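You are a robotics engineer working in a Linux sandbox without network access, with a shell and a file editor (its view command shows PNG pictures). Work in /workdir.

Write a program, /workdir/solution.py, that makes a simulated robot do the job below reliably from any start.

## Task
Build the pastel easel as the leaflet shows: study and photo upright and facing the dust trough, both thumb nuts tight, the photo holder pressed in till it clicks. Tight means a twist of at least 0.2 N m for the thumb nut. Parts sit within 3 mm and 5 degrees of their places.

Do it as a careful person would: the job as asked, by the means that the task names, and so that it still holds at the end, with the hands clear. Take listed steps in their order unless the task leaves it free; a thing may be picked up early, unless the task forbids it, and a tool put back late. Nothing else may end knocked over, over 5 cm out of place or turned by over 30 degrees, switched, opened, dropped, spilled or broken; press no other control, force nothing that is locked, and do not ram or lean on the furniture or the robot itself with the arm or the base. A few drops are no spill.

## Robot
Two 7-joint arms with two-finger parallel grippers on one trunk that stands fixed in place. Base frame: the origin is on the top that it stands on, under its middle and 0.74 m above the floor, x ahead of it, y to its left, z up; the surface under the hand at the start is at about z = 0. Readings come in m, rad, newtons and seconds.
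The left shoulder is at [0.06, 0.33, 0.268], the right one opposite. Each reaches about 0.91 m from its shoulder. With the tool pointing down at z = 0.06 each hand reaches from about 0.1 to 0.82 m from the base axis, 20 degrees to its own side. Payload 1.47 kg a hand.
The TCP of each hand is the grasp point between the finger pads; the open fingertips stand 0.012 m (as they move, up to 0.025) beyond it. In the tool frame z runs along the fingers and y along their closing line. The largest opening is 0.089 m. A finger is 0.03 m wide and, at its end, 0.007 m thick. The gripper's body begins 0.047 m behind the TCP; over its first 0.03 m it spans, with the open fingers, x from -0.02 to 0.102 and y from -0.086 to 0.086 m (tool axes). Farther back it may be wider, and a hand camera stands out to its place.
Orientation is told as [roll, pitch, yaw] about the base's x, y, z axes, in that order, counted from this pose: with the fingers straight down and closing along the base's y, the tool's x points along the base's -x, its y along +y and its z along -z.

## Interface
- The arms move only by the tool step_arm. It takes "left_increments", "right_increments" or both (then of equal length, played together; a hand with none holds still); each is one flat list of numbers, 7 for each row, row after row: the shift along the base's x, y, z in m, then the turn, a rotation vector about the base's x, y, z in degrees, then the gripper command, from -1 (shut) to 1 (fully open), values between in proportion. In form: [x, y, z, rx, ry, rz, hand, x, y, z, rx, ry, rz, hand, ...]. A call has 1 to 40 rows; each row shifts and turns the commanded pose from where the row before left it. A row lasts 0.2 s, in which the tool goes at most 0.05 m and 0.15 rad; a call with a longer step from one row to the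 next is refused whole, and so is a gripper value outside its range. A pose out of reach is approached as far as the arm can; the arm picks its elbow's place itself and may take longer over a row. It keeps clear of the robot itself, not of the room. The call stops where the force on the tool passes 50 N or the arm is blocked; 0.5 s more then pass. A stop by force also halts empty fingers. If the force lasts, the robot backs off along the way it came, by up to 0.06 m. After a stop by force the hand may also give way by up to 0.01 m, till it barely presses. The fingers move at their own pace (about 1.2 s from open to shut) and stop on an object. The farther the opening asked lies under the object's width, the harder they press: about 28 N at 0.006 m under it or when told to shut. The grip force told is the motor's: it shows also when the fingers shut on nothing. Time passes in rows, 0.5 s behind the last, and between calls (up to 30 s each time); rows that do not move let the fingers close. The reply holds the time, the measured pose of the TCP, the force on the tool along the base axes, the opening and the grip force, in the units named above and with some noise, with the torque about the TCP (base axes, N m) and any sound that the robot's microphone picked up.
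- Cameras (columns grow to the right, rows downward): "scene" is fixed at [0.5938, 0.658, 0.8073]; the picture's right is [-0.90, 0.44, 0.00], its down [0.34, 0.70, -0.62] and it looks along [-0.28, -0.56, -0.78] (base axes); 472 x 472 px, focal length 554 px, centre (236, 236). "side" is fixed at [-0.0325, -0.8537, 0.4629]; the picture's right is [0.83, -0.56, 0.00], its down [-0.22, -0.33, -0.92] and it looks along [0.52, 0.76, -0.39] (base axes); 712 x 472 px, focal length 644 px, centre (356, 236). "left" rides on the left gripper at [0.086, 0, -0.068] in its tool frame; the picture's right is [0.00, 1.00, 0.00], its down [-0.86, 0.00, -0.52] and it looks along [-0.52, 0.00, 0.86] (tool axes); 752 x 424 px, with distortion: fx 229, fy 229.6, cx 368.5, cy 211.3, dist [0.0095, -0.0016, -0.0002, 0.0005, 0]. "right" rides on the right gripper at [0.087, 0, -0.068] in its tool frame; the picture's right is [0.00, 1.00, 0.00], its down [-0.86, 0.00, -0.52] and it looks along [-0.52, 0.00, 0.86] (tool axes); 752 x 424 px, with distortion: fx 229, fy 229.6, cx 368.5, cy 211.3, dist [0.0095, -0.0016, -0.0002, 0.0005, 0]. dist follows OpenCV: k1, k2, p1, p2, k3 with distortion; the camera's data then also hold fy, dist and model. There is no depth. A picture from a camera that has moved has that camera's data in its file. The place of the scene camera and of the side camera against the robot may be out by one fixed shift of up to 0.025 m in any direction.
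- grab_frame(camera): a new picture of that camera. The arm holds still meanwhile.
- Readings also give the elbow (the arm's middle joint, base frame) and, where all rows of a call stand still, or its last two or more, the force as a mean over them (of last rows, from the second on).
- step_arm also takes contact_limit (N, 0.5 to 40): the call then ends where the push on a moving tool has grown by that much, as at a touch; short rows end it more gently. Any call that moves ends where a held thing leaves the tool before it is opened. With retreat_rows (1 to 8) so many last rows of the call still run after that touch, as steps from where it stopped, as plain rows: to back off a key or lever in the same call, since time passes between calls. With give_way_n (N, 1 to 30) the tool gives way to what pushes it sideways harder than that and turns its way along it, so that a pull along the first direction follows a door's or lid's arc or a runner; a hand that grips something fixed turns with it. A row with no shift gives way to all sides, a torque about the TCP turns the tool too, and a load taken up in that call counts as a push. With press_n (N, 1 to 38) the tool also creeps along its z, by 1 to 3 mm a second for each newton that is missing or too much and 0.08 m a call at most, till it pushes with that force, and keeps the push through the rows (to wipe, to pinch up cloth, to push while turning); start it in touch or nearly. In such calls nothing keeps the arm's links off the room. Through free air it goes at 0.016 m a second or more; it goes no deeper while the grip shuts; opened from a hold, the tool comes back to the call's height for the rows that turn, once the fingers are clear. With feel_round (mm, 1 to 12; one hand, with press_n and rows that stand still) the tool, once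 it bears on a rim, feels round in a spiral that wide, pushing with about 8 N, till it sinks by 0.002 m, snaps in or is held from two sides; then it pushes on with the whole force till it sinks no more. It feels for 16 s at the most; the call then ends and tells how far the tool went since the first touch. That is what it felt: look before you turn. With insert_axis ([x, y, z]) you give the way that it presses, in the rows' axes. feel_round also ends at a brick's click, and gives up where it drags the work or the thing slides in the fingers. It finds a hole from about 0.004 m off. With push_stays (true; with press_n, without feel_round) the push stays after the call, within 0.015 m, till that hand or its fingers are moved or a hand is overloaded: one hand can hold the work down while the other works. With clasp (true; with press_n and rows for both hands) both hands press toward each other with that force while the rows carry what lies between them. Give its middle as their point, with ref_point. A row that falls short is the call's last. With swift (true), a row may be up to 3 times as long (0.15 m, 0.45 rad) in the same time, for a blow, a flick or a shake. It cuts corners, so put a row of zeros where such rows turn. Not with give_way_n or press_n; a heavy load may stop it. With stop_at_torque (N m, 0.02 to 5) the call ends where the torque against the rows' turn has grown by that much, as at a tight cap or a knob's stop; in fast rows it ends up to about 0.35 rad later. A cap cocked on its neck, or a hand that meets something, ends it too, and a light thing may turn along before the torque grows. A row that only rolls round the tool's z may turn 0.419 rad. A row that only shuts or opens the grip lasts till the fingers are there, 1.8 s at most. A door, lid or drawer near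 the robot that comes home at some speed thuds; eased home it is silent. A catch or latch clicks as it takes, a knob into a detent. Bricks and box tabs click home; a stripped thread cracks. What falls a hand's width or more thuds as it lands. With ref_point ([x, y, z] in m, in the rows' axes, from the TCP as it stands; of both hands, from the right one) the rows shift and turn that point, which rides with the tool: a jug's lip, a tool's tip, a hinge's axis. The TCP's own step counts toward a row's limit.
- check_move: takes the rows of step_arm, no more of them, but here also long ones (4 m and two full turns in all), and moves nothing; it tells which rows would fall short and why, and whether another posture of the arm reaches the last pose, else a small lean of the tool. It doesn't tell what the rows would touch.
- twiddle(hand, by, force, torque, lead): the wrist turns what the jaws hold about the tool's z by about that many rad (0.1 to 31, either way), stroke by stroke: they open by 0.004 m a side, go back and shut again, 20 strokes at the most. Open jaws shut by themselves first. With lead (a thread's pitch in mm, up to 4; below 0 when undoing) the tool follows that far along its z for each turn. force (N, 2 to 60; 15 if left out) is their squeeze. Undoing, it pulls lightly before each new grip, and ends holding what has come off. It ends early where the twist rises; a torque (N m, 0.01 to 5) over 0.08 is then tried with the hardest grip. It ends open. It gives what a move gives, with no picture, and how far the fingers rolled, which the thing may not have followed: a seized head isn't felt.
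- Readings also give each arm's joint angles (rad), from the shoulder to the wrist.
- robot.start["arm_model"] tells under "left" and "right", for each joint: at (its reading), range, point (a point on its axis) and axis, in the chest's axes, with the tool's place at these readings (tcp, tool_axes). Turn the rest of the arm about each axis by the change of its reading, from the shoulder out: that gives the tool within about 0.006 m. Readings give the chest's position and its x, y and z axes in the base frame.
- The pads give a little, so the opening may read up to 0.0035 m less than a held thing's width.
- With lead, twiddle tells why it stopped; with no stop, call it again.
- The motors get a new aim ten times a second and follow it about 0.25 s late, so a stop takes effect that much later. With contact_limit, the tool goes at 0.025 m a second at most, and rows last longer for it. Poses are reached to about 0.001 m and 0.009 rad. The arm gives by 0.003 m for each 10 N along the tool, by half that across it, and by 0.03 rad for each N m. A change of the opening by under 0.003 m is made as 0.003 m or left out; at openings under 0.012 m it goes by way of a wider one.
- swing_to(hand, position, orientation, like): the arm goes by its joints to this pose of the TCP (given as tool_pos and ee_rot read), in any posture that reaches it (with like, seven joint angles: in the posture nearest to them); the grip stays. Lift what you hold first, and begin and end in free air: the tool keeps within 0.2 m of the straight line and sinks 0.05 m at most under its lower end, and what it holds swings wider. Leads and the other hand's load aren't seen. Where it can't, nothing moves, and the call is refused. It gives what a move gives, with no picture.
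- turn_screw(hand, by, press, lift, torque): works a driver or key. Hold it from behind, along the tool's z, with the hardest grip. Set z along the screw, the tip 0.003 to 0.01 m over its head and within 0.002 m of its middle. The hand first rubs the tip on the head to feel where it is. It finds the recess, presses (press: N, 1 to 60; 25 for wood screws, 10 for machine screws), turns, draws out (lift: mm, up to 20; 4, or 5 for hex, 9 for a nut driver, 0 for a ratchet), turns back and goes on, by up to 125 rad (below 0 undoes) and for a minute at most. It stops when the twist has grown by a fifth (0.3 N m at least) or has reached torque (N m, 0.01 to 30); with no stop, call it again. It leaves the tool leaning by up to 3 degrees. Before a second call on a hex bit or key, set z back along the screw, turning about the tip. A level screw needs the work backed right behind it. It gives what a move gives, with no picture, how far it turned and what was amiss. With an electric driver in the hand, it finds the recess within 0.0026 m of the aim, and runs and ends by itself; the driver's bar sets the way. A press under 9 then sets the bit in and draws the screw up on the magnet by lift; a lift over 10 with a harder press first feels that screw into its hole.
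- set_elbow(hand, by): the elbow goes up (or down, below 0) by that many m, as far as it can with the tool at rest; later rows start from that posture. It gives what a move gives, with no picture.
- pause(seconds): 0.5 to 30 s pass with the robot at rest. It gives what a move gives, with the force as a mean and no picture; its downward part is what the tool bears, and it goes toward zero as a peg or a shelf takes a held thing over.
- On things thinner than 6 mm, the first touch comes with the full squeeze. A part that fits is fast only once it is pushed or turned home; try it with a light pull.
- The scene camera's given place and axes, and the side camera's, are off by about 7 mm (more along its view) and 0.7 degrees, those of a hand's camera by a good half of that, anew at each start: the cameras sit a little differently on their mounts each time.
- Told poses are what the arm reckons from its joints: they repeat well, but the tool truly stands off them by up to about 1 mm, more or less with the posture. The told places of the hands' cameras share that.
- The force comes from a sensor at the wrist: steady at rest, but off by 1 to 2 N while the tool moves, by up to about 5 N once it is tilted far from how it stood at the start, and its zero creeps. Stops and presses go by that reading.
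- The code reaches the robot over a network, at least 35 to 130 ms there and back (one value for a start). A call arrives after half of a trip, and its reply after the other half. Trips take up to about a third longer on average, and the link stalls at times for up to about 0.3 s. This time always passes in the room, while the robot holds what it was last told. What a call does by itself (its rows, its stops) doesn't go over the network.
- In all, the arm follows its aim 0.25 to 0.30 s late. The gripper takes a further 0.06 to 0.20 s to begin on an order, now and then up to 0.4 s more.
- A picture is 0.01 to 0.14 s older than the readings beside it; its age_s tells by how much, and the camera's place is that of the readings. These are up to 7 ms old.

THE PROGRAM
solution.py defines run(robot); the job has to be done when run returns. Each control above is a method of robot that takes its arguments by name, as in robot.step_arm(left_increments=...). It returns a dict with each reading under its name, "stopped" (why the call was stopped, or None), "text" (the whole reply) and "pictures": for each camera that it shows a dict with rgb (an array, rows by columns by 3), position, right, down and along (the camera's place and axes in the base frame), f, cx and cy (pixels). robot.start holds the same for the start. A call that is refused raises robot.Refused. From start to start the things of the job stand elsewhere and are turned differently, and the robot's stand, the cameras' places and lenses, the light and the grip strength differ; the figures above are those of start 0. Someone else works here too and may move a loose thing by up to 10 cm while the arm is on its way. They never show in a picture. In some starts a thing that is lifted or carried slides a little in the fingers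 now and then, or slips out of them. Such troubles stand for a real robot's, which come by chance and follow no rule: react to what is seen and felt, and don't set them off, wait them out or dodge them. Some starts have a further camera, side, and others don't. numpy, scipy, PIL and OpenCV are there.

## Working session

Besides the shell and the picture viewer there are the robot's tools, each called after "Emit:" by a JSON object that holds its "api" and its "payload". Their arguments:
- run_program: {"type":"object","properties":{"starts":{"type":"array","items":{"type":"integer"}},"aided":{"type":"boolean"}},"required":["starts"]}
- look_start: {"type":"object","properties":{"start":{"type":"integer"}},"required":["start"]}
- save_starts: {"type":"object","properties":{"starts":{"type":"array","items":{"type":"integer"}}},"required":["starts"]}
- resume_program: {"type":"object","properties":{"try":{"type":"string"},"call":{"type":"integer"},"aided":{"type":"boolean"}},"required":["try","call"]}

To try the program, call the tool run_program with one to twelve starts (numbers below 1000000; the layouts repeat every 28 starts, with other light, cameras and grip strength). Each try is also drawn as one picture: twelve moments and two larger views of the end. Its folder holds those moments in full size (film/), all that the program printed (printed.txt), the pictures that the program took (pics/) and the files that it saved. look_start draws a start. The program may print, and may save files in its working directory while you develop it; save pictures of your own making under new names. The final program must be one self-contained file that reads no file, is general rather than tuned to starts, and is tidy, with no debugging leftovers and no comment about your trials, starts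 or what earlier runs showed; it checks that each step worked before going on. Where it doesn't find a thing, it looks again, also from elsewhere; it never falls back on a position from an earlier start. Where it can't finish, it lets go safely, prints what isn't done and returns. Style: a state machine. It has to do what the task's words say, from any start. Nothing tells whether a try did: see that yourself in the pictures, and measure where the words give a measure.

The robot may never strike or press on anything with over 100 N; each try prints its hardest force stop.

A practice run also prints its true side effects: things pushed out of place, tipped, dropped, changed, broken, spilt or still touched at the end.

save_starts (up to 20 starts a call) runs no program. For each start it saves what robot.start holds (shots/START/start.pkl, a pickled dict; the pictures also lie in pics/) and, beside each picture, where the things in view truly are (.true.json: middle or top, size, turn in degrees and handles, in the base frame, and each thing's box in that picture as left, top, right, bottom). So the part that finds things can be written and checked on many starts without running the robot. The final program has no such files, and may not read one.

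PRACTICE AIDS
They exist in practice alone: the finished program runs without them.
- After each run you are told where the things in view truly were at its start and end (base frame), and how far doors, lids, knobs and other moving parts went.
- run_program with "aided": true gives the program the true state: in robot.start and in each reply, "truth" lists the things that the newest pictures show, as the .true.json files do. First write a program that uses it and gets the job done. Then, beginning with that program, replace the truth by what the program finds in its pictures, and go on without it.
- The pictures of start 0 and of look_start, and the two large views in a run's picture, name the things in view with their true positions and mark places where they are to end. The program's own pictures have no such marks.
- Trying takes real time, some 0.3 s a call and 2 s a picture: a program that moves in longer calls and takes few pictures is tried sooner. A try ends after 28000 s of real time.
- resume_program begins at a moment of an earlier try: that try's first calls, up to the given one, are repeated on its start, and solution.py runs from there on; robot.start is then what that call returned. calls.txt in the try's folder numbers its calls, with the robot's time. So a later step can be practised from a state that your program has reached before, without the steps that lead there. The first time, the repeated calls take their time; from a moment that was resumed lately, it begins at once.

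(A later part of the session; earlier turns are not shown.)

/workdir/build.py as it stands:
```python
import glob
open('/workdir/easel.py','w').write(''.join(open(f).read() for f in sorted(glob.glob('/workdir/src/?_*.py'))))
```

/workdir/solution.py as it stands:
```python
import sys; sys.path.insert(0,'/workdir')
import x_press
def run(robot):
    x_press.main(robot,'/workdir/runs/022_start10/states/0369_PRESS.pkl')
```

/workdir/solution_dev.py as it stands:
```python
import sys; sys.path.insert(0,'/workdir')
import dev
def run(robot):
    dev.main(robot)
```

View /workdir/tmp/a.png

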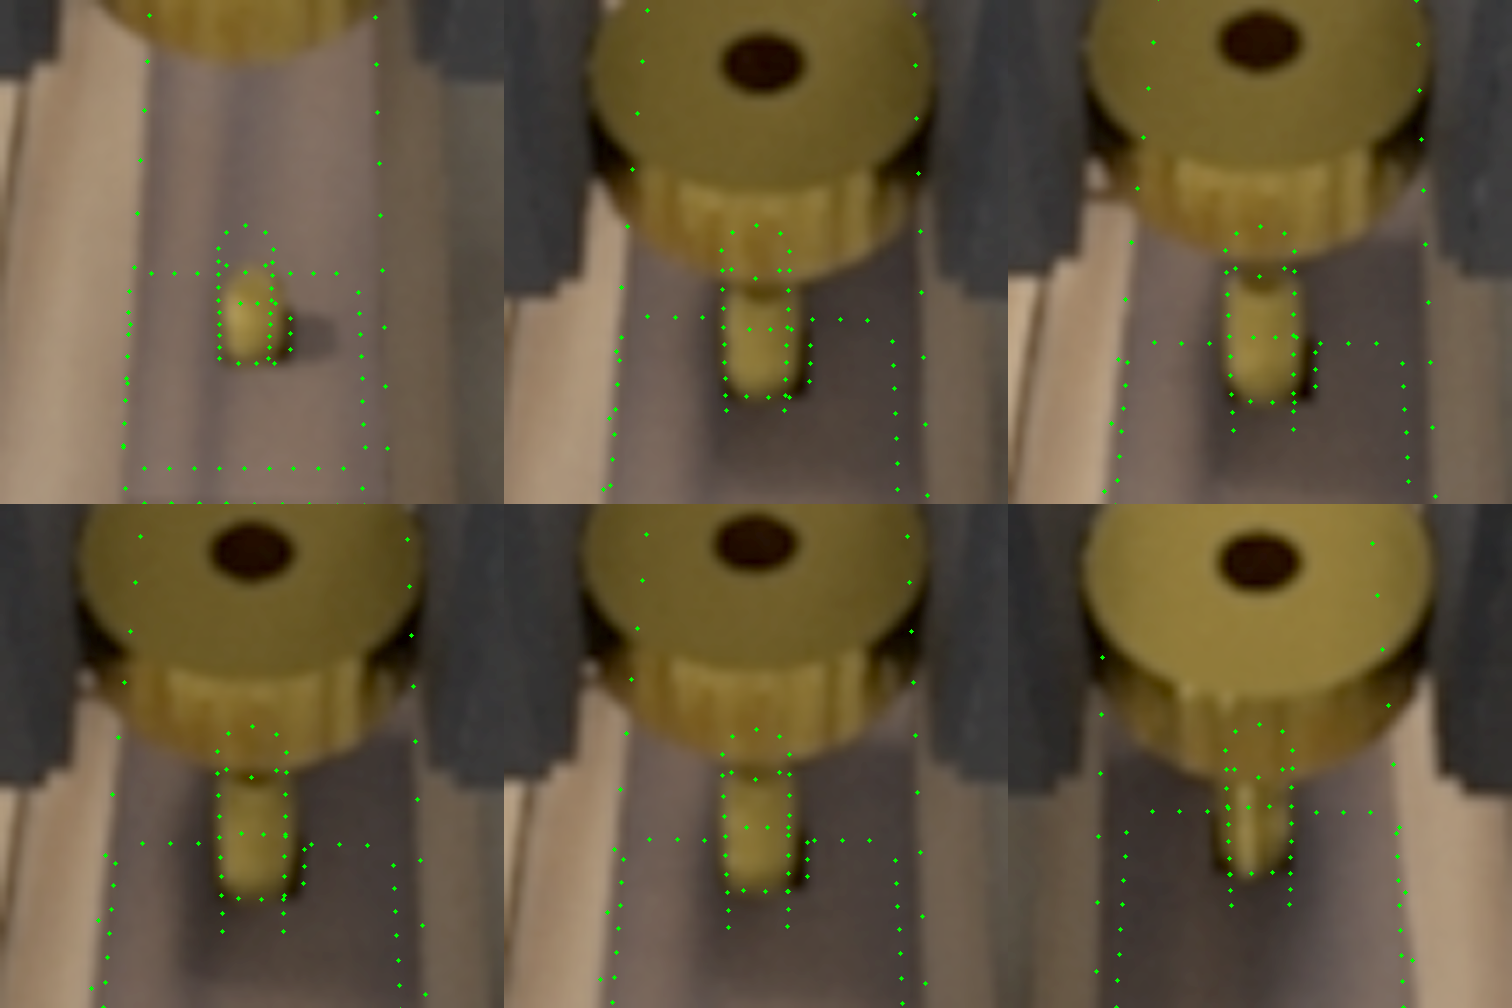

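```bash
cd /workdir && cp solution_dev.py solution.py && wc -l src/*.py dev.py build.py
```

```text
   230 src/a_geom.py
    69 src/b_parts.py
   243 src/c_fit.py
   166 src/d_find.py
   243 src/e_arm.py
   203 src/f_scene.py
   156 src/g_steps.py
   704 src/h_job.py
   121 dev.py
     2 build.py
  2137 total
```

```bash
cd /workdir && cat src/g_steps.py src/h_job.py
```

```text
# ---------------------------------------------------------------- the leaflet's steps

State = enum.Enum('State', 'SURVEY PLAN APPROACH SEARCH GRASP SET_DOWN AIM PUT_BACK SQUARE GAUGE INSERT SETTLE '
                           'RELEASE TIGHTEN PRESS CHECK RECOVER FINISH END')


@dataclasses.dataclass
class Grip:
    """A way to hold a part: the tool's pose in the part's frame, the openings to hold and to come and go with,
    how far the hand backs along its fingers to leave, and how the part slants as it is set in."""
    tool: np.ndarray
    width: float
    opening: float
    cost: float = 0.0
    back: float = 0.0
    slant: np.ndarray = dataclasses.field(default_factory=lambda: np.eye(4))

    @property
    def slanting(self):
        return self.slant[2, 2] < 1


def pinch(tip, width, yaws, room=7, cost=0.0, leans=(0,)):
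    """Grips from above with the fingertips at tip, or higher by what a lean takes; in mm and degrees."""
    return [Grip(at(*tip, yaw) @ at(0, 0, FINGER_HALF * abs(math.sin(lean * DEG))) @ turn(Y, lean * DEG) @ DOWN
                 @ shift(z=-fingertip(width * MM)), width * MM, (width + 2 * room) * MM, cost + abs(lean) / 15)
            for yaw in yaws for lean in leans]


def table_grips(shape, where):
    """Grips across a part as it lies, just to set it down elsewhere; the more they lean, the more the
    fingertips' lower corner comes under its middle."""
    grips, size, leans = [], (shape.hi - shape.lo) / MM, (0, -6, 6, -20, 20, -40, 40)
    middle, floor = apply(where, shape.middle) / MM, apply(where, shape.coarse)[:, 2].min() / MM
    for (axis, width), side, lean, off in itertools.product(zip(where[:3, :3].T, size), (-90, 90), leans, (0, -7, 7, -14, 14)):
        if abs(axis[2]) < 0.5 and width < 70:
            yaw = math.atan2(axis[1], axis[0]) + side * DEG
            x = off + FINGER_HALF * np.sign(lean) * (1 - abs(lean) / 45 - math.cos(lean * DEG))
            tip = middle[0] + x * math.cos(yaw), middle[1] + x * math.sin(yaw), floor + 2.5
            grips += pinch(tip, width, [yaw / DEG], 5, (off / 11) ** 2, [lean])
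    return [dataclasses.replace(grip, tool=inv(where) @ grip.tool) for grip in grips]


def righting_grips(width, thickness, height, sides, yaws=(180,), cost=0.0):
    """Grips that lean half-way, to take a part that lies on its side and to set it in upright."""
    grips = []
    for side, lean, yaw in itertools.product(sides, (45, 60), yaws):
        out = max(0, FINGER_HALF * math.cos(lean * DEG) + 2 - thickness / 2)
        tip = at(0, 0, 0, side) @ at(0, out, height + (lean - 45) / 4, 90) @ turn(Y, lean * DEG)
        tool = tip @ at(0, 0, 0, yaw) @ DOWN @ shift(z=-fingertip(width * MM))
        grips.append(Grip(tool, width * MM, (width + 14) * MM, cost + (lean - 45) / 30, back=0.02))
    return grips


def trough_grips():
    """Grips on the trough's front wall; it is set down slanting, so that the hand leans away from the frame."""
    grips = []
    for side, x, lean in itertools.product((0, 180), (0, -25, 25), (11, 15)):
        for grip in pinch((x, -14.5, 9), 3, (0, 180), room=5, cost=abs(x) / 50 + (lean - 11) / 8):
            slant = at(0, -14, 0) @ turn(X, lean * DEG) @ at(0, 16, 0)
            grips.append(dataclasses.replace(grip, tool=at(0, 0, 0, side) @ grip.tool, back=0.19,
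                                             slant=at(0, 0, 0, side) @ slant @ at(0, 0, 0, side)))
    return grips


def bridge(where, kind, point):
    """The upright frame midway between a point (mm) of two like parts, facing as the base does."""
    a, b = (apply(where[f'{kind} {k}'], np.array(point) * MM) for k in (1, 2))
    along = (b - a) * np.sign((b - a) @ where['base'][:3, 0])
    return shift(*(a + b) / 2) @ turn(Z, math.atan2(along[1], along[0]))


def either_way(seat):
    return [seat, seat @ at(0, 0, 0, 180)]


def post_seats(where):
    return [where['base'] @ at(s * POST_X, FRAME_Y, POST_FOOT, 90 + 90 * s) for s in (-1, 1)]


def ledge_seats(where):
    return either_way(bridge(where, 'post', (9.5, 0, 169)) @ at(0, 0, BASE_TOP - POST_TOP))


def study_seats(where):
    return [bridge(where, 'post', (9.5, 0, 169)) @ at(0, 0, BASE_TOP + 28 - POST_TOP)]


def rail_seats(where):
    return either_way(bridge(where, 'post', (0, 0, 196)) @ at(0, 0, POST_TOP - STUD_TOP))


def nut_seats(where):
    return [level(where[post] @ at(0, 0, 196)) @ at(0, 0, RAIL_TOP + NUT_TRAVEL - STUD_TOP, yaw)
            for post in ('post 1', 'post 2') for yaw in range(0, 360, 45)]


def holder_seats(where):
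    return either_way(level(where['rail']) @ at(0, 0, 3))


def photo_seats(where):
    slot = level(where['holder'] @ at(0, 0, 18))
    return [max(either_way(slot), key=lambda seat: seat[:3, 0] @ where['base'][:3, 0])]


def trough_seats(where):
    return either_way(where['base'] @ at(0, TROUGH_Y, 25))


def fork_seats(where):
    return [seat for s in (-1, 1) for seat in either_way(where['base'] @ at(s * FORK_X, FORK_Y, 14))]


def stick_seats(where):
    return either_way(bridge(where, 'fork', (0, 0, 67)))


@dataclasses.dataclass
class Step:
    """One part to put in: its seats, its grips, how deep it goes in (mm), what follows once it is let go,
    what to do if it slides in the fingers, and with how many newtons it is set in."""
    part: str
    seats: object
    grips: list
    depth: float
    then: State = State.CHECK
    if_slid: State = State.GAUGE
    force: float = 2

    @property
    def push_fit(self):
        return self.then is State.PRESS


POSTS, NUTS, FORKS = ('post 1', 'post 2'), ('nut 1', 'nut 2'), ('fork 1', 'fork 2')
LEANS = (0, -15, 15)
POST_GRIPS = (pinch((0, 0, 131), 28, (0, 180), leans=LEANS) + pinch((0, 0, 131), 26, (90, 270), 5, 1, LEANS)
              + righting_grips(26, 28, 105, (0, 180), cost=3) + righting_grips(28, 26, 105, (90, 270), cost=3))
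FORK_GRIPS = (pinch((0, 0, 34), 16, (90, 270), 6, leans=LEANS) + pinch((0, 0, 34), 26, (0, 180), 6, leans=LEANS)
              + righting_grips(16, 26, 48, (0, 180), cost=3) + righting_grips(26, 16, 48, (90, 270), cost=3))
STEPS = [
    *(Step(post, post_seats, POST_GRIPS, 20) for post in POSTS),
    Step('ledge', ledge_seats, pinch((24.5, 0, 7), 22, (0,), 6) + pinch((-24.5, 0, 7), 22, (180,), 6), 149, if_slid=State.PUT_BACK),
    Step('study', study_seats, pinch((-28, 0, 76), 5, (0,)) + pinch((28, 0, 76), 5, (180,)), 121, if_slid=State.SQUARE),
    Step('rail', rail_seats, pinch((-22, 0, 2.5), 28, (0,), 6) + pinch((22, 0, 2.5), 28, (180,), 6), 27, if_slid=State.PUT_BACK),
    *(Step(nut, nut_seats, pinch((0, 0, 3.5), 26, range(0, 360, 45), 5, leans=LEANS), 6, State.TIGHTEN) for nut in NUTS),
    Step('holder', holder_seats, righting_grips(32, 16, 22, (0, 180), (0, 180)) + pinch((0, 0, 14), 32, (90, 270), cost=1),
         11, State.PRESS, force=14),
    Step('photo', photo_seats, pinch((0, 0, 28), 2, (0, 180)), 15, if_slid=State.SQUARE),
    Step('trough', trough_seats, trough_grips(), 5, if_slid=State.PUT_BACK),
    *(Step(fork, fork_seats, FORK_GRIPS, 16, force=6) for fork in FORKS),
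    Step('stick', stick_seats, pinch((0, 0, -8), 12, (0, 180)) + pinch((0, 0, -3.5), 12, (0, 180), cost=2), 11),
]


# ---------------------------------------------------------------- the job

AWKWARD = 5.5
MOST_SETBACKS, MOST_PLANS = 8, 30
SWING_HEIGHT = 0.45
GIVE = 0.3 * MM
NUT_TORQUE, NUT_LEAD = 0.3, 1.0
FEELS = [[(0.0, 0.0)] + [(-r * math.cos(a * DEG), r * math.sin(a * DEG)) for a in angles]
         for r, angles in ((1.3, (0, 180, 60, -60, 120, -120)), (2.4, (30, -30, 90, -90, 150, -150)), (2.8, (0, 60, -60, 180, 120, -120)))]
SURVEY = ((0.33, 0.0, 90), (0.33, 0.17, 90), (0.33, 0.36, 90), (0.52, 0.47, 180), (0.52, 0.28, 180), (0.52, 0.09, 180),
          (0.33, 0.1, 240), (0.33, 0.28, 250), (0.33, 0.47, 250))


def straight(a, b, step=0.025):
    count = 1 + int(apart(a, b)[0] / step)
    return [between(a, b, k / count) for k in range(count + 1)]


def way_in(step, grip, seat):
    """The tool's poses from free air down into a seat."""
    place = seat @ grip.slant @ grip.tool
    hover = raised(place, step.depth * MM + HOVER)
    return straight(hover @ shift(z=-grip.back), hover)[:-1] + straight(hover, place)


@dataclasses.dataclass
class Plan:
    arm: Arm
    grip: Grip
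    seat: int
    cost: float = math.inf

    @property
    def key(self):
        return self.arm.side, id(self.grip), self.seat


class Job:
    """The state machine: each state is a method that returns the next state, or raises a setback."""

    def __init__(self, robot):
        self.rig = Rig(robot)
        self.scene = Scene(self.rig)
        self.where, self.built = self.scene.where, self.scene.riders['base']
        self.steps, self.surveyed = list(STEPS), False
        self.active = None
        self.begin_step()

    def begin_step(self):
        self.choice = self.origin = None
        self.banned, self.missed, self.setbacks = set(), [], []
        self.plans = self.regrips = self.asides = 0

    def run(self, state=State.SURVEY):
        while state is not State.END:
            self.enter(state)
            try:
                state = getattr(self, state.name.lower())()
            except (Setback, self.rig.robot.Refused) as setback:
                self.note('SETBACK', state.name, setback)
                self.setbacks.append(setback)
                if isinstance(setback, NoWay) and self.choice:
                    self.banned.add(self.choice.key)
                hopeful = len(self.setbacks) <= MOST_SETBACKS
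                state = State.END if state is State.FINISH else State.RECOVER if hopeful else State.FINISH
        self.report()

    def report(self):
        if self.steps:
            print('Not done:', ', '.join(dict.fromkeys(step.part for step in self.steps)) + '.', 'Last setback:', self.setbacks[-1])
        else:
            print('The easel is built.')

    @property
    def step(self):
        return self.steps[0]

    @property
    def arm(self):
        return self.choice.arm

    @property
    def seat(self):
        return self.step.seats(self.where)[self.choice.seat]

    # ---- getting about

    def travel(self, arm, *goals):
        """Takes a hand over everything to the handiest of some poses, if need be by way of an easy posture.
        The other arm is parked first."""
        if self.active not in (None, arm):
            self.park(self.active)
        self.active = arm
        if not self.reach(arm, goals):
            self.unwind(arm)
            if not self.reach(arm, goals):
                raise NoWay('there is no way to the pose')

    def unwind(self, arm):
        """Takes a hand high over the table, where its arm can swing into the easy posture."""
        self.note('UNWIND', arm.joints)
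        home = hand_pose((0.38, 0.33 * arm.sign, SWING_HEIGHT), math.pi)
        if not self.reach(arm, [home]):
            arm.try_to(raised(arm.aim, max(0, SWING_HEIGHT - arm.aim[2, 3])))
        if arm.aim[2, 3] < TALLEST + 0.06:
            raise NoWay(f'the {arm.side} arm cannot rise')
        if norm(arm.joints - EASY_POSTURE) > 0.4:
            arm.swing(home)
        self.note('   unwound', arm.joints)

    def reach(self, arm, goals):
        skyline = self.scene.skyline()
        searches = [routes(arm, arm.aim, arm.joints, goal, skyline, arm.load) for goal in goals]
        for batch in itertools.zip_longest(*searches):
            for way, _ in sorted(filter(None, batch), key=lambda r: len(r[0]) + 5 * arm.chain.cramp(r[1])):
                if arm.can_follow(way):
                    arm.go(*way, still=2)
                    return True
        return False

    def send_either(self, goals):
        """Takes the hand at work to one of some poses or, if it can't get there, the other hand."""
        arm = self.active or self.rig.left
        try:
            self.travel(arm, *goals)
        except NoWay:
            self.travel(self.rig.other(arm), *goals)
        return self.active

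    def park(self, arm):
        self.travel(arm, *(hand_pose((0.3, 0.74 * arm.sign, 0.36), arm.sign * yaw * DEG) for yaw in (200, 290)))
        arm.raise_elbow()
        self.active = None

    def aloft(self, tool):
        """A pose of the hand at work, raised as far as it takes to stand over everything."""
        load = self.active.load if self.active else None
        return raised(tool, max(0, clear_heights([tool], self.scene.skyline(), load)[0] - tool[2, 3]))

    def lower(self, line, height, pace, limit):
        """Lowers the tool to a height over a pose, or till it touches; returns the height reached."""
        stopped = self.active.move(raised(line, height), pace=pace, contact_limit=limit, still=0)
        self.miss('touch' if stopped else 'free')
        return self.active.pose[2, 3] - line[2, 3]

    # ---- planning

    def plan(self):
        """Chooses how to take the next part; one that lies badly is first set down where there is room."""
        self.choice = None
        self.plans += 1
        if self.plans > MOST_PLANS:
            raise Setback(f'the {self.step.part} cannot be taken')
        if self.step.part not in self.where:
            return State.SEARCH
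        if self.active:
            self.active.raise_elbow()
        choice = self.best_plan(self.step, self.where[self.step.part])
        if choice.cost > AWKWARD and self.active:
            self.unwind(self.active)
            choice = self.best_plan(self.step, self.where[self.step.part])
        if choice.cost > AWKWARD and self.step.depth and self.asides < 3 and (self.step.push_fit or choice.cost == math.inf):
            aside = self.step_aside()
            detour = self.best_plan(aside, self.where[aside.part])
            if detour.cost + 3 < choice.cost:
                self.steps.insert(0, aside)
                choice = detour
        if choice.cost == math.inf:
            self.banned.clear()
            raise Setback(f'there is no way to hold the {self.step.part}')
        self.note('plan', self.step.part, round(choice.cost, 2), choice.arm.side, [g is choice.grip for g in self.step.grips].index(True), choice.seat)
        self.choice = choice
        return State.APPROACH

    def free_seats(self, step):
        """The part's seats that no part of its kind sits in, with their numbers."""
        twins = [where for name, where in self.where.items() if name != step.part and SHAPES[name] is SHAPES[step.part]]
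        return [(k, seat) for k, seat in enumerate(step.seats(self.where)) if all(apart(seat, twin)[0] > 0.02 for twin in twins)]

    def best_plan(self, step, where, good=0.0):
        """The hand, the grip and the seat with the most room round them, for a part that lies at where."""
        scene, name, seats = self.scene, step.part, self.free_seats(step)
        options, known = [], {}
        for grip in step.grips:
            hand, pick = hand_shape(round(grip.opening / MM)), where @ grip.tool
            cost = grip.cost + scene.crowding(hand, straight(raised(pick, 0.2), pick), [name]) if pick[2, 2] < -0.4 else math.inf
< truncated lines 345-565 >
...arm.aim[2, 3] - pick[2, 3]), still=0)
        self.missed.append(pick)
        arm.go(pick, pace=0.005, contact_limit=6)
        self.origin = self.where[name]
        self.clamp()
        if arm.move(raised(arm.aim, 0.03), pace=0.005, contact_limit=12):
            arm.try_to(pick, pace=0.005, contact_limit=20)
            self.let_go(self.origin)
            raise Setback(f'the {name} does not lift')
        self.missed.pop()
        return State.AIM if self.step.depth else State.SET_DOWN

    def clamp(self):
        """Shuts the fingers on the part, which turns it square to them."""
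        arm, grip, name = self.arm, self.choice.grip, self.step.part
        arm.set_gap(0)
        self.note('shut', arm.gap, arm.force, arm.read('grip_force'))
        if not max(grip.width - 3.5 * MM, 0.4 * grip.width) < arm.gap < grip.width + 2 * MM:
            raise Setback(f'the {name} is not between the fingers')
        seen, ideal = inv(arm.pose) @ self.scene.take(name), inv(grip.tool)
        middle = apply(inv(seen), Z * fingertip(grip.width) / 2)
        slip = apply(seen, middle) - apply(ideal, middle)
        taken = shift(slip[0], 0, slip[2]) @ ideal
        arm.load = Load(name, taken, arm.gap, taken)

    def let_go(self, where):
        self.arm.set_gap(self.choice.grip.opening)
        self.arm.load = None
        self.where[self.step.part] = where

    def lay_down(self, place, early=math.inf):
        """Lowers the part to a place and leaves it there, unless it meets something so much too early."""
        arm = self.arm
        line = place @ inv(arm.load.where)
        self.travel(arm, raised(line, HOVER))
        if self.lower(line, -4 * MM, 3 * MM, 5) > early:
            raise Setback(f'there is no room for the {self.step.part}')
        self.let_go(place)
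        arm.go(raised(arm.aim, 0.06), pace=0.02, still=0)

    def set_down(self):
        """Puts the part on a free patch of the table."""
        self.lay_down(self.seat, 6 * MM * (1 + len(self.setbacks)))
        self.steps.pop(0)
        self.banned.clear()
        self.asides += 1
        return State.PLAN

    def put_back(self):
        """Lays a batten that has slid back where it lay, to take it anew."""
        self.regrips += 1
        self.lay_down(self.origin)
        return State.APPROACH

    def square(self):
        """Stands a card that has slid on the front of the base, and grips it anew as it stands there."""
        arm, grip, name = self.arm, self.choice.grip, self.step.part
        self.regrips += 1
        spot = pose(self.seat[:3, :3], (self.where['base'] @ at(0, FORK_Y, BASE_TOP))[:3, 3])
        self.travel(arm, raised(spot @ grip.tool, HOVER))
        self.lower(spot @ grip.tool, -2 * MM, 3 * MM, 5)
        for _ in range(2):
            self.let_go(spot)
            arm.go(spot @ grip.tool, pace=0.005, contact_limit=6)
            self.clamp()
            amounts, moves = slides(np.eye(4), np.arange(-25, 25, 0.3), 0, 0)
            taken, view = arm.load.taken, arm.look()
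            best = (scan(Body(SHAPES[name], taken, held=True), view, moves @ taken) - 0.003 * np.abs(amounts[:, 0])).argmax()
            arm.load.where = arm.load.taken = moves[best] @ taken
            self.note('   squared', amounts[best])
            self.show(name, [Body(SHAPES[name], arm.load.taken, Freedom((1,) * 6), held=True)], [view])
            spot = arm.pose @ arm.load.taken
            if abs(amounts[best, 0]) < 2:
                break
        arm.go(raised(arm.aim, 0.03), pace=0.005, contact_limit=12)
        return State.AIM

    def gauge(self):
        """Touches a part that has slid down beside its seat, to feel how far it has, and sees how it has turned."""
        arm, load = self.arm, self.arm.load
        self.regrips += 1
        line = raised(self.seat, self.step.depth * MM) @ inv(load.taken) @ shift(y=7 * MM)
        self.travel(arm, raised(line, HOVER))
        felt = self.lower(line, -4 * MM, 1.5 * MM, 2) + 2 * GIVE
        arm.go(raised(line, felt + 0.008), pace=0.005, still=2)
        amounts, poses, scores = self.ways_slid([arm.look()])
        points, rows = SHAPES[load.name].coarse, (line @ poses)[:, 2]
        sunk = apply(line @ load.taken, points)[:, 2].min() - (rows[:, :3] @ points.T).min(1) - rows[:, 3]
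        best = (scores - 0.05 * ((sunk - felt) / MM) ** 2).argmax()
        load.where = load.taken = poses[best]
        self.note('   gauged', round(felt / MM, 1), amounts[best])
        return State.AIM

    # ---- putting it in

    def aim(self):
        """Brings the part over its seat, and measures the one against the other."""
        arm, step, grip = self.arm, self.step, self.choice.grip
        self.travel(arm, way_in(step, grip, self.seat)[0])
        views = []
        for height, options in ((HOVER, dict(pace=0.02)), (0.008, dict(pace=0.005, contact_limit=3))):
            arm.go(raised(self.seat @ grip.slant, step.depth * MM + height) @ inv(arm.load.where), still=2, **options)
            views.append(arm.look())
            if self.has_slid(views):
                return step.if_slid
            part = self.held(views[-1])
            arm.load.where = part.pose
            if self.refine(self.easel(0.25), views[-1:], [part])['base'].gone:
                raise Lost('the base is not where it was')
        return State.INSERT

    def feel_in(self):
        """Feels for the way into the seat; returns the tool's pose for the part seated along it, and the height over that."""
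        arm, step, seat = self.arm, self.step, self.seat
        depth, limit = step.depth * MM, step.force
        entered = depth - (3 * MM if step.push_fit else min(4.5 * MM, 0.6 * depth))
        aimed = seat @ self.choice.grip.slant @ inv(arm.load.where)
        for dx, dy in FEELS[len(self.setbacks) % len(FEELS)]:
            line = shift(*level(aimed)[:3, :2] @ (dx * MM, dy * MM)) @ aimed
            arm.go(raised(line, depth + 3 * MM), pace=0.01, still=2)
            free = arm.force
            self.miss(f'aim {dx:.1f} {dy:.1f}')
            height = self.lower(line, entered - 2 * MM - limit * GIVE, MM, limit)
            if height > entered:
                arm.go(raised(line, depth + 3 * MM), pace=0.005, still=0)
            if step.if_slid is not State.GAUGE and self.has_slid([arm.look()]):
                break
            if height < entered:
                return line, height, free
        raise Setback(f'the {step.part} does not go in')

    def insert(self):
        """Lowers the part to its seat, yielding to what pushes it sideways."""
        arm = self.arm
        self.rig.clicked = False
        line, height, free = self.feel_in()
        if self.step.push_fit:
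            arm.move(raised(line, height), still=0)
            return State.RELEASE
        jams = 0
        while jams < 5:
            goal = max(height - 0.04, 8 * MM) if height > 10 * MM else -4 * MM
            height = self.lower(line, goal, *((4 * MM, 5) if goal > 0 else (MM, 3)))
            if height < (6.5 if jams > 1 else 2.5) * MM:
                return State.SETTLE if self.choice.grip.slanting else State.RELEASE
            if height > goal + 1.5 * MM:
                jams += 1
                push = unit((arm.force - free) * [1, 1, 0]) * 0.8 * MM
                height += 3 * MM
            else:
                arm.move(still=2)
                push = np.clip((arm.force - free) * [1, 1, 0] / 6.7, -1, 1) * MM
            self.note('    push', push / MM)
            line = shift(*push) @ line
            arm.go(raised(line, height), still=0)
        raise Setback(f'the {self.step.part} jams')

    def settle(self):
        """Draws the slanting trough against the front of its recess, so that it falls in flat."""
        arm = self.arm
        arm.go(raised(arm.aim, 1.5 * MM))
        arm.move(shift(*self.where['base'][:3, 1] * -5 * MM) @ arm.aim, pace=MM, contact_limit=2, still=0)
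        self.miss('settled')
        return State.RELEASE

    def release(self):
        """Leaves the part in its seat."""
        self.let_go(self.seat)
        self.built.append(self.step.part)
        self.arm.go(raised(self.arm.aim, 0.01), way_in(self.step, self.choice.grip, self.seat)[0], pace=0.02, still=0)
        return self.step.then

    def over_nut(self, yaw, height=0.0):
        middle = apply(self.where[self.step.part], NUT.middle)
        return hand_pose(middle + Z * (fingertip(self.choice.grip.width) - 3.5 * MM + height), yaw)

    def hindrance(self, plan):
        """A cost for twiddling a nut: the hand has no room to roll close to the other arm's shoulder."""
        cramped = self.rig.other(plan.arm).chain.polar(self.seat)[1] < 0.25
        return 4 * (plan.key in self.banned) + 2 * cramped + (plan.arm is not self.arm)

    def tighten(self):
        """Runs the nut down its stud till the twist reaches the torque."""
        name, grip = self.step.part, self.choice.grip
        self.choice = min((dataclasses.replace(self.choice, arm=arm) for arm in self.rig.arms), key=self.hindrance)
        arm = self.arm
        arm.set_gap(grip.opening)
        self.travel(arm, *(self.over_nut(yaw * DEG, 0.03) for yaw in range(0, 360, 45)))
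        if self.refine(self.easel(0.25), [arm.look()])[name].gone and self.refine(self.easel(1.0), [arm.look()])[name].gone:
            raise self.missing()
        start = self.over_nut(arm.chain.polar(arm.aim)[3])
        arm.go(raised(start, 0.02), start, pace=0.005, contact_limit=6)
        left, run, stopped = self.where[name][2, 3] - self.seat[2, 3] + NUT_TRAVEL * MM, 0.0, ''
        while not stopped and run < left + 3 * MM:
            reply = self.rig.call('twiddle', hand=arm.side, by=31, force=15, torque=NUT_TORQUE, lead=NUT_LEAD)
            self.note('twiddle', [t for t in reply['text'].split('\n') if not t.startswith(('left_', 'right_', 'chest'))], arm.pose[:3, 3] - start[:3, 3])
            rolled = sum(map(float, re.findall(r'fingers rolled: -?([\d.]+)', reply['text'])))
            run += rolled / (2 * math.pi) * NUT_LEAD * MM
            stopped = reply['stopped'] or ('' if rolled > 1 else 'the fingers do not roll')
        self.where[name] = raised(self.where[name], -min(run, left))
        arm.aim, arm.grip = arm.pose, 2 * arm.gap / FULL_GAP - 1
        arm.go(raised(arm.aim, 0.04), pace=0.02, still=0)
        self.note('TIGHT', stopped, round(run / MM, 1), round(left / MM, 1))
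        if 'torque asked for' not in stopped or run < left - 3 * MM:
            raise (NoWay if 'no room' in stopped else Setback)(f'{name} is not tight on the rail')
        return State.CHECK

    def press(self):
        """Pushes the holder home with the shut fingertips, till it clicks. The push has to be straight, so each
        step makes up for how the arm bends sideways under it; a hard push also goes round a little."""
        top = self.where[self.step.part] @ shift(z=HOLDER.hi[2])
        arm = self.send_either([raised(top @ at(0, 0, 0, yaw) @ DOWN, fingertip(0) + 0.025) for yaw in (90, 270)])
        home = raised(arm.aim, -0.025)
        arm.set_gap(0)
        arm.go(raised(home, 0.012), pace=0.005, contact_limit=5, still=2)
        free, aim = arm.force, arm.aim
        for k in range(40):
            push, off = (arm.force - free)[2], arm.pose[:3, 3] - home[:3, 3]
            self.note('   press', np.round(off / MM, 1), np.round(arm.force - free, 1))
            if self.rig.clicked or off[2] < -5 * MM:
                break
            wiggle = turn(Z, k)[:3, 0] * 1.2 * MM * (push > 33)
            aim = shift(*wiggle - off * [1, 1, 0]) @ raised(aim, -min(2, (42 - push) / 4) * MM)
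            if arm.move(aim, still=2):
                break
        arm.go(raised(home, 0.025), pace=0.01, still=0)
        self.note('CLICKED', self.rig.clicked)
        if not self.rig.clicked:
            raise self.missing() if off[2] < -5 * MM else Setback('the holder does not click')
        return State.CHECK

    def missing(self):
        self.built.remove(self.step.part)
        return Lost(f'the {self.step.part} is not in its place')

    def check(self):
        """Looks at the easel from above its front and, if the part does not seem in place, from three sides.
        A nut that has run down tight or a holder that has clicked is in place, and must not be pulled at."""
        name, frame = self.step.part, self.where['base'] @ at(0, 15, 320)
        for arm in self.rig.arms:
            arm.grip = 1.0
        arm = self.send_either([self.aloft(frame @ at(0, 0, 0, yaw) @ DOWN) for yaw in (90, 50, 130)])
        for again in (False, True):
            views = self.look_round(arm, self.seat[:3, 3], 0.3) if again else [arm.look()]
            body = self.refine(self.easel(1.0), views)[name]
            self.checked(name, body, raised(self.seat, -NUT_TRAVEL * MM * (name in NUTS)))
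            off = norm(apply(body.pose, body.shape.middle) - apply(self.seat, body.shape.middle))
            if self.step.then is not State.CHECK or (body.seen and off < 3.5 * MM):
                self.steps.pop(0)
                self.begin_step()
                return State.PLAN if self.steps else State.FINISH
        raise self.missing()

    # ---- setbacks, and the end

    def recover(self):
        """Gets clear of things, and takes the step up again: with the part if it is still held, else by looking for it."""
        arm = self.active
        if arm and arm.holds():
            arm.try_to(raised(arm.aim, max(0, way_in(self.step, self.choice.grip, self.seat)[0][2, 3] - arm.aim[2, 3])),
                       pace=0.005, contact_limit=15)
            arm.raise_elbow()
            if self.step.depth:
                return State.SEARCH if isinstance(self.setbacks[-1], Lost) else self.step.if_slid
            self.choice.seat = (self.choice.seat + 1) % len(self.step.seats(self.where))
            return State.SET_DOWN
        if arm and arm.load:
            self.where[arm.load.name] = arm.pose @ arm.load.where
            arm.load = None
        if arm:
            arm.set_gap(max(arm.gap, self.choice.grip.opening if self.choice else FULL_GAP))
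            arm.try_to(raised(arm.aim, 0.03), pace=0.005)
            arm.raise_elbow()
        if not self.surveyed:
            return State.SURVEY
        if not self.step.depth:
            self.steps.pop(0)
        return self.step.then if self.step.part in self.built else State.SEARCH

    def finish(self):
        """Puts a part that is still held back where it was taken from, and takes the hand away."""
        arm = self.active
        if arm and arm.holds():
            with contextlib.suppress(Setback):
                self.travel(arm, raised(self.origin @ inv(arm.load.where), HOVER))
            self.lower(arm.aim, -arm.aim[2, 3], 3 * MM, 4)
            arm.set_gap(arm.gap + 0.012)
            arm.go(raised(arm.aim, 0.06), pace=0.02)
        if arm:
            arm.load = None
            self.park(arm)
        return State.END


def run(robot):
    Job(robot).run()
```

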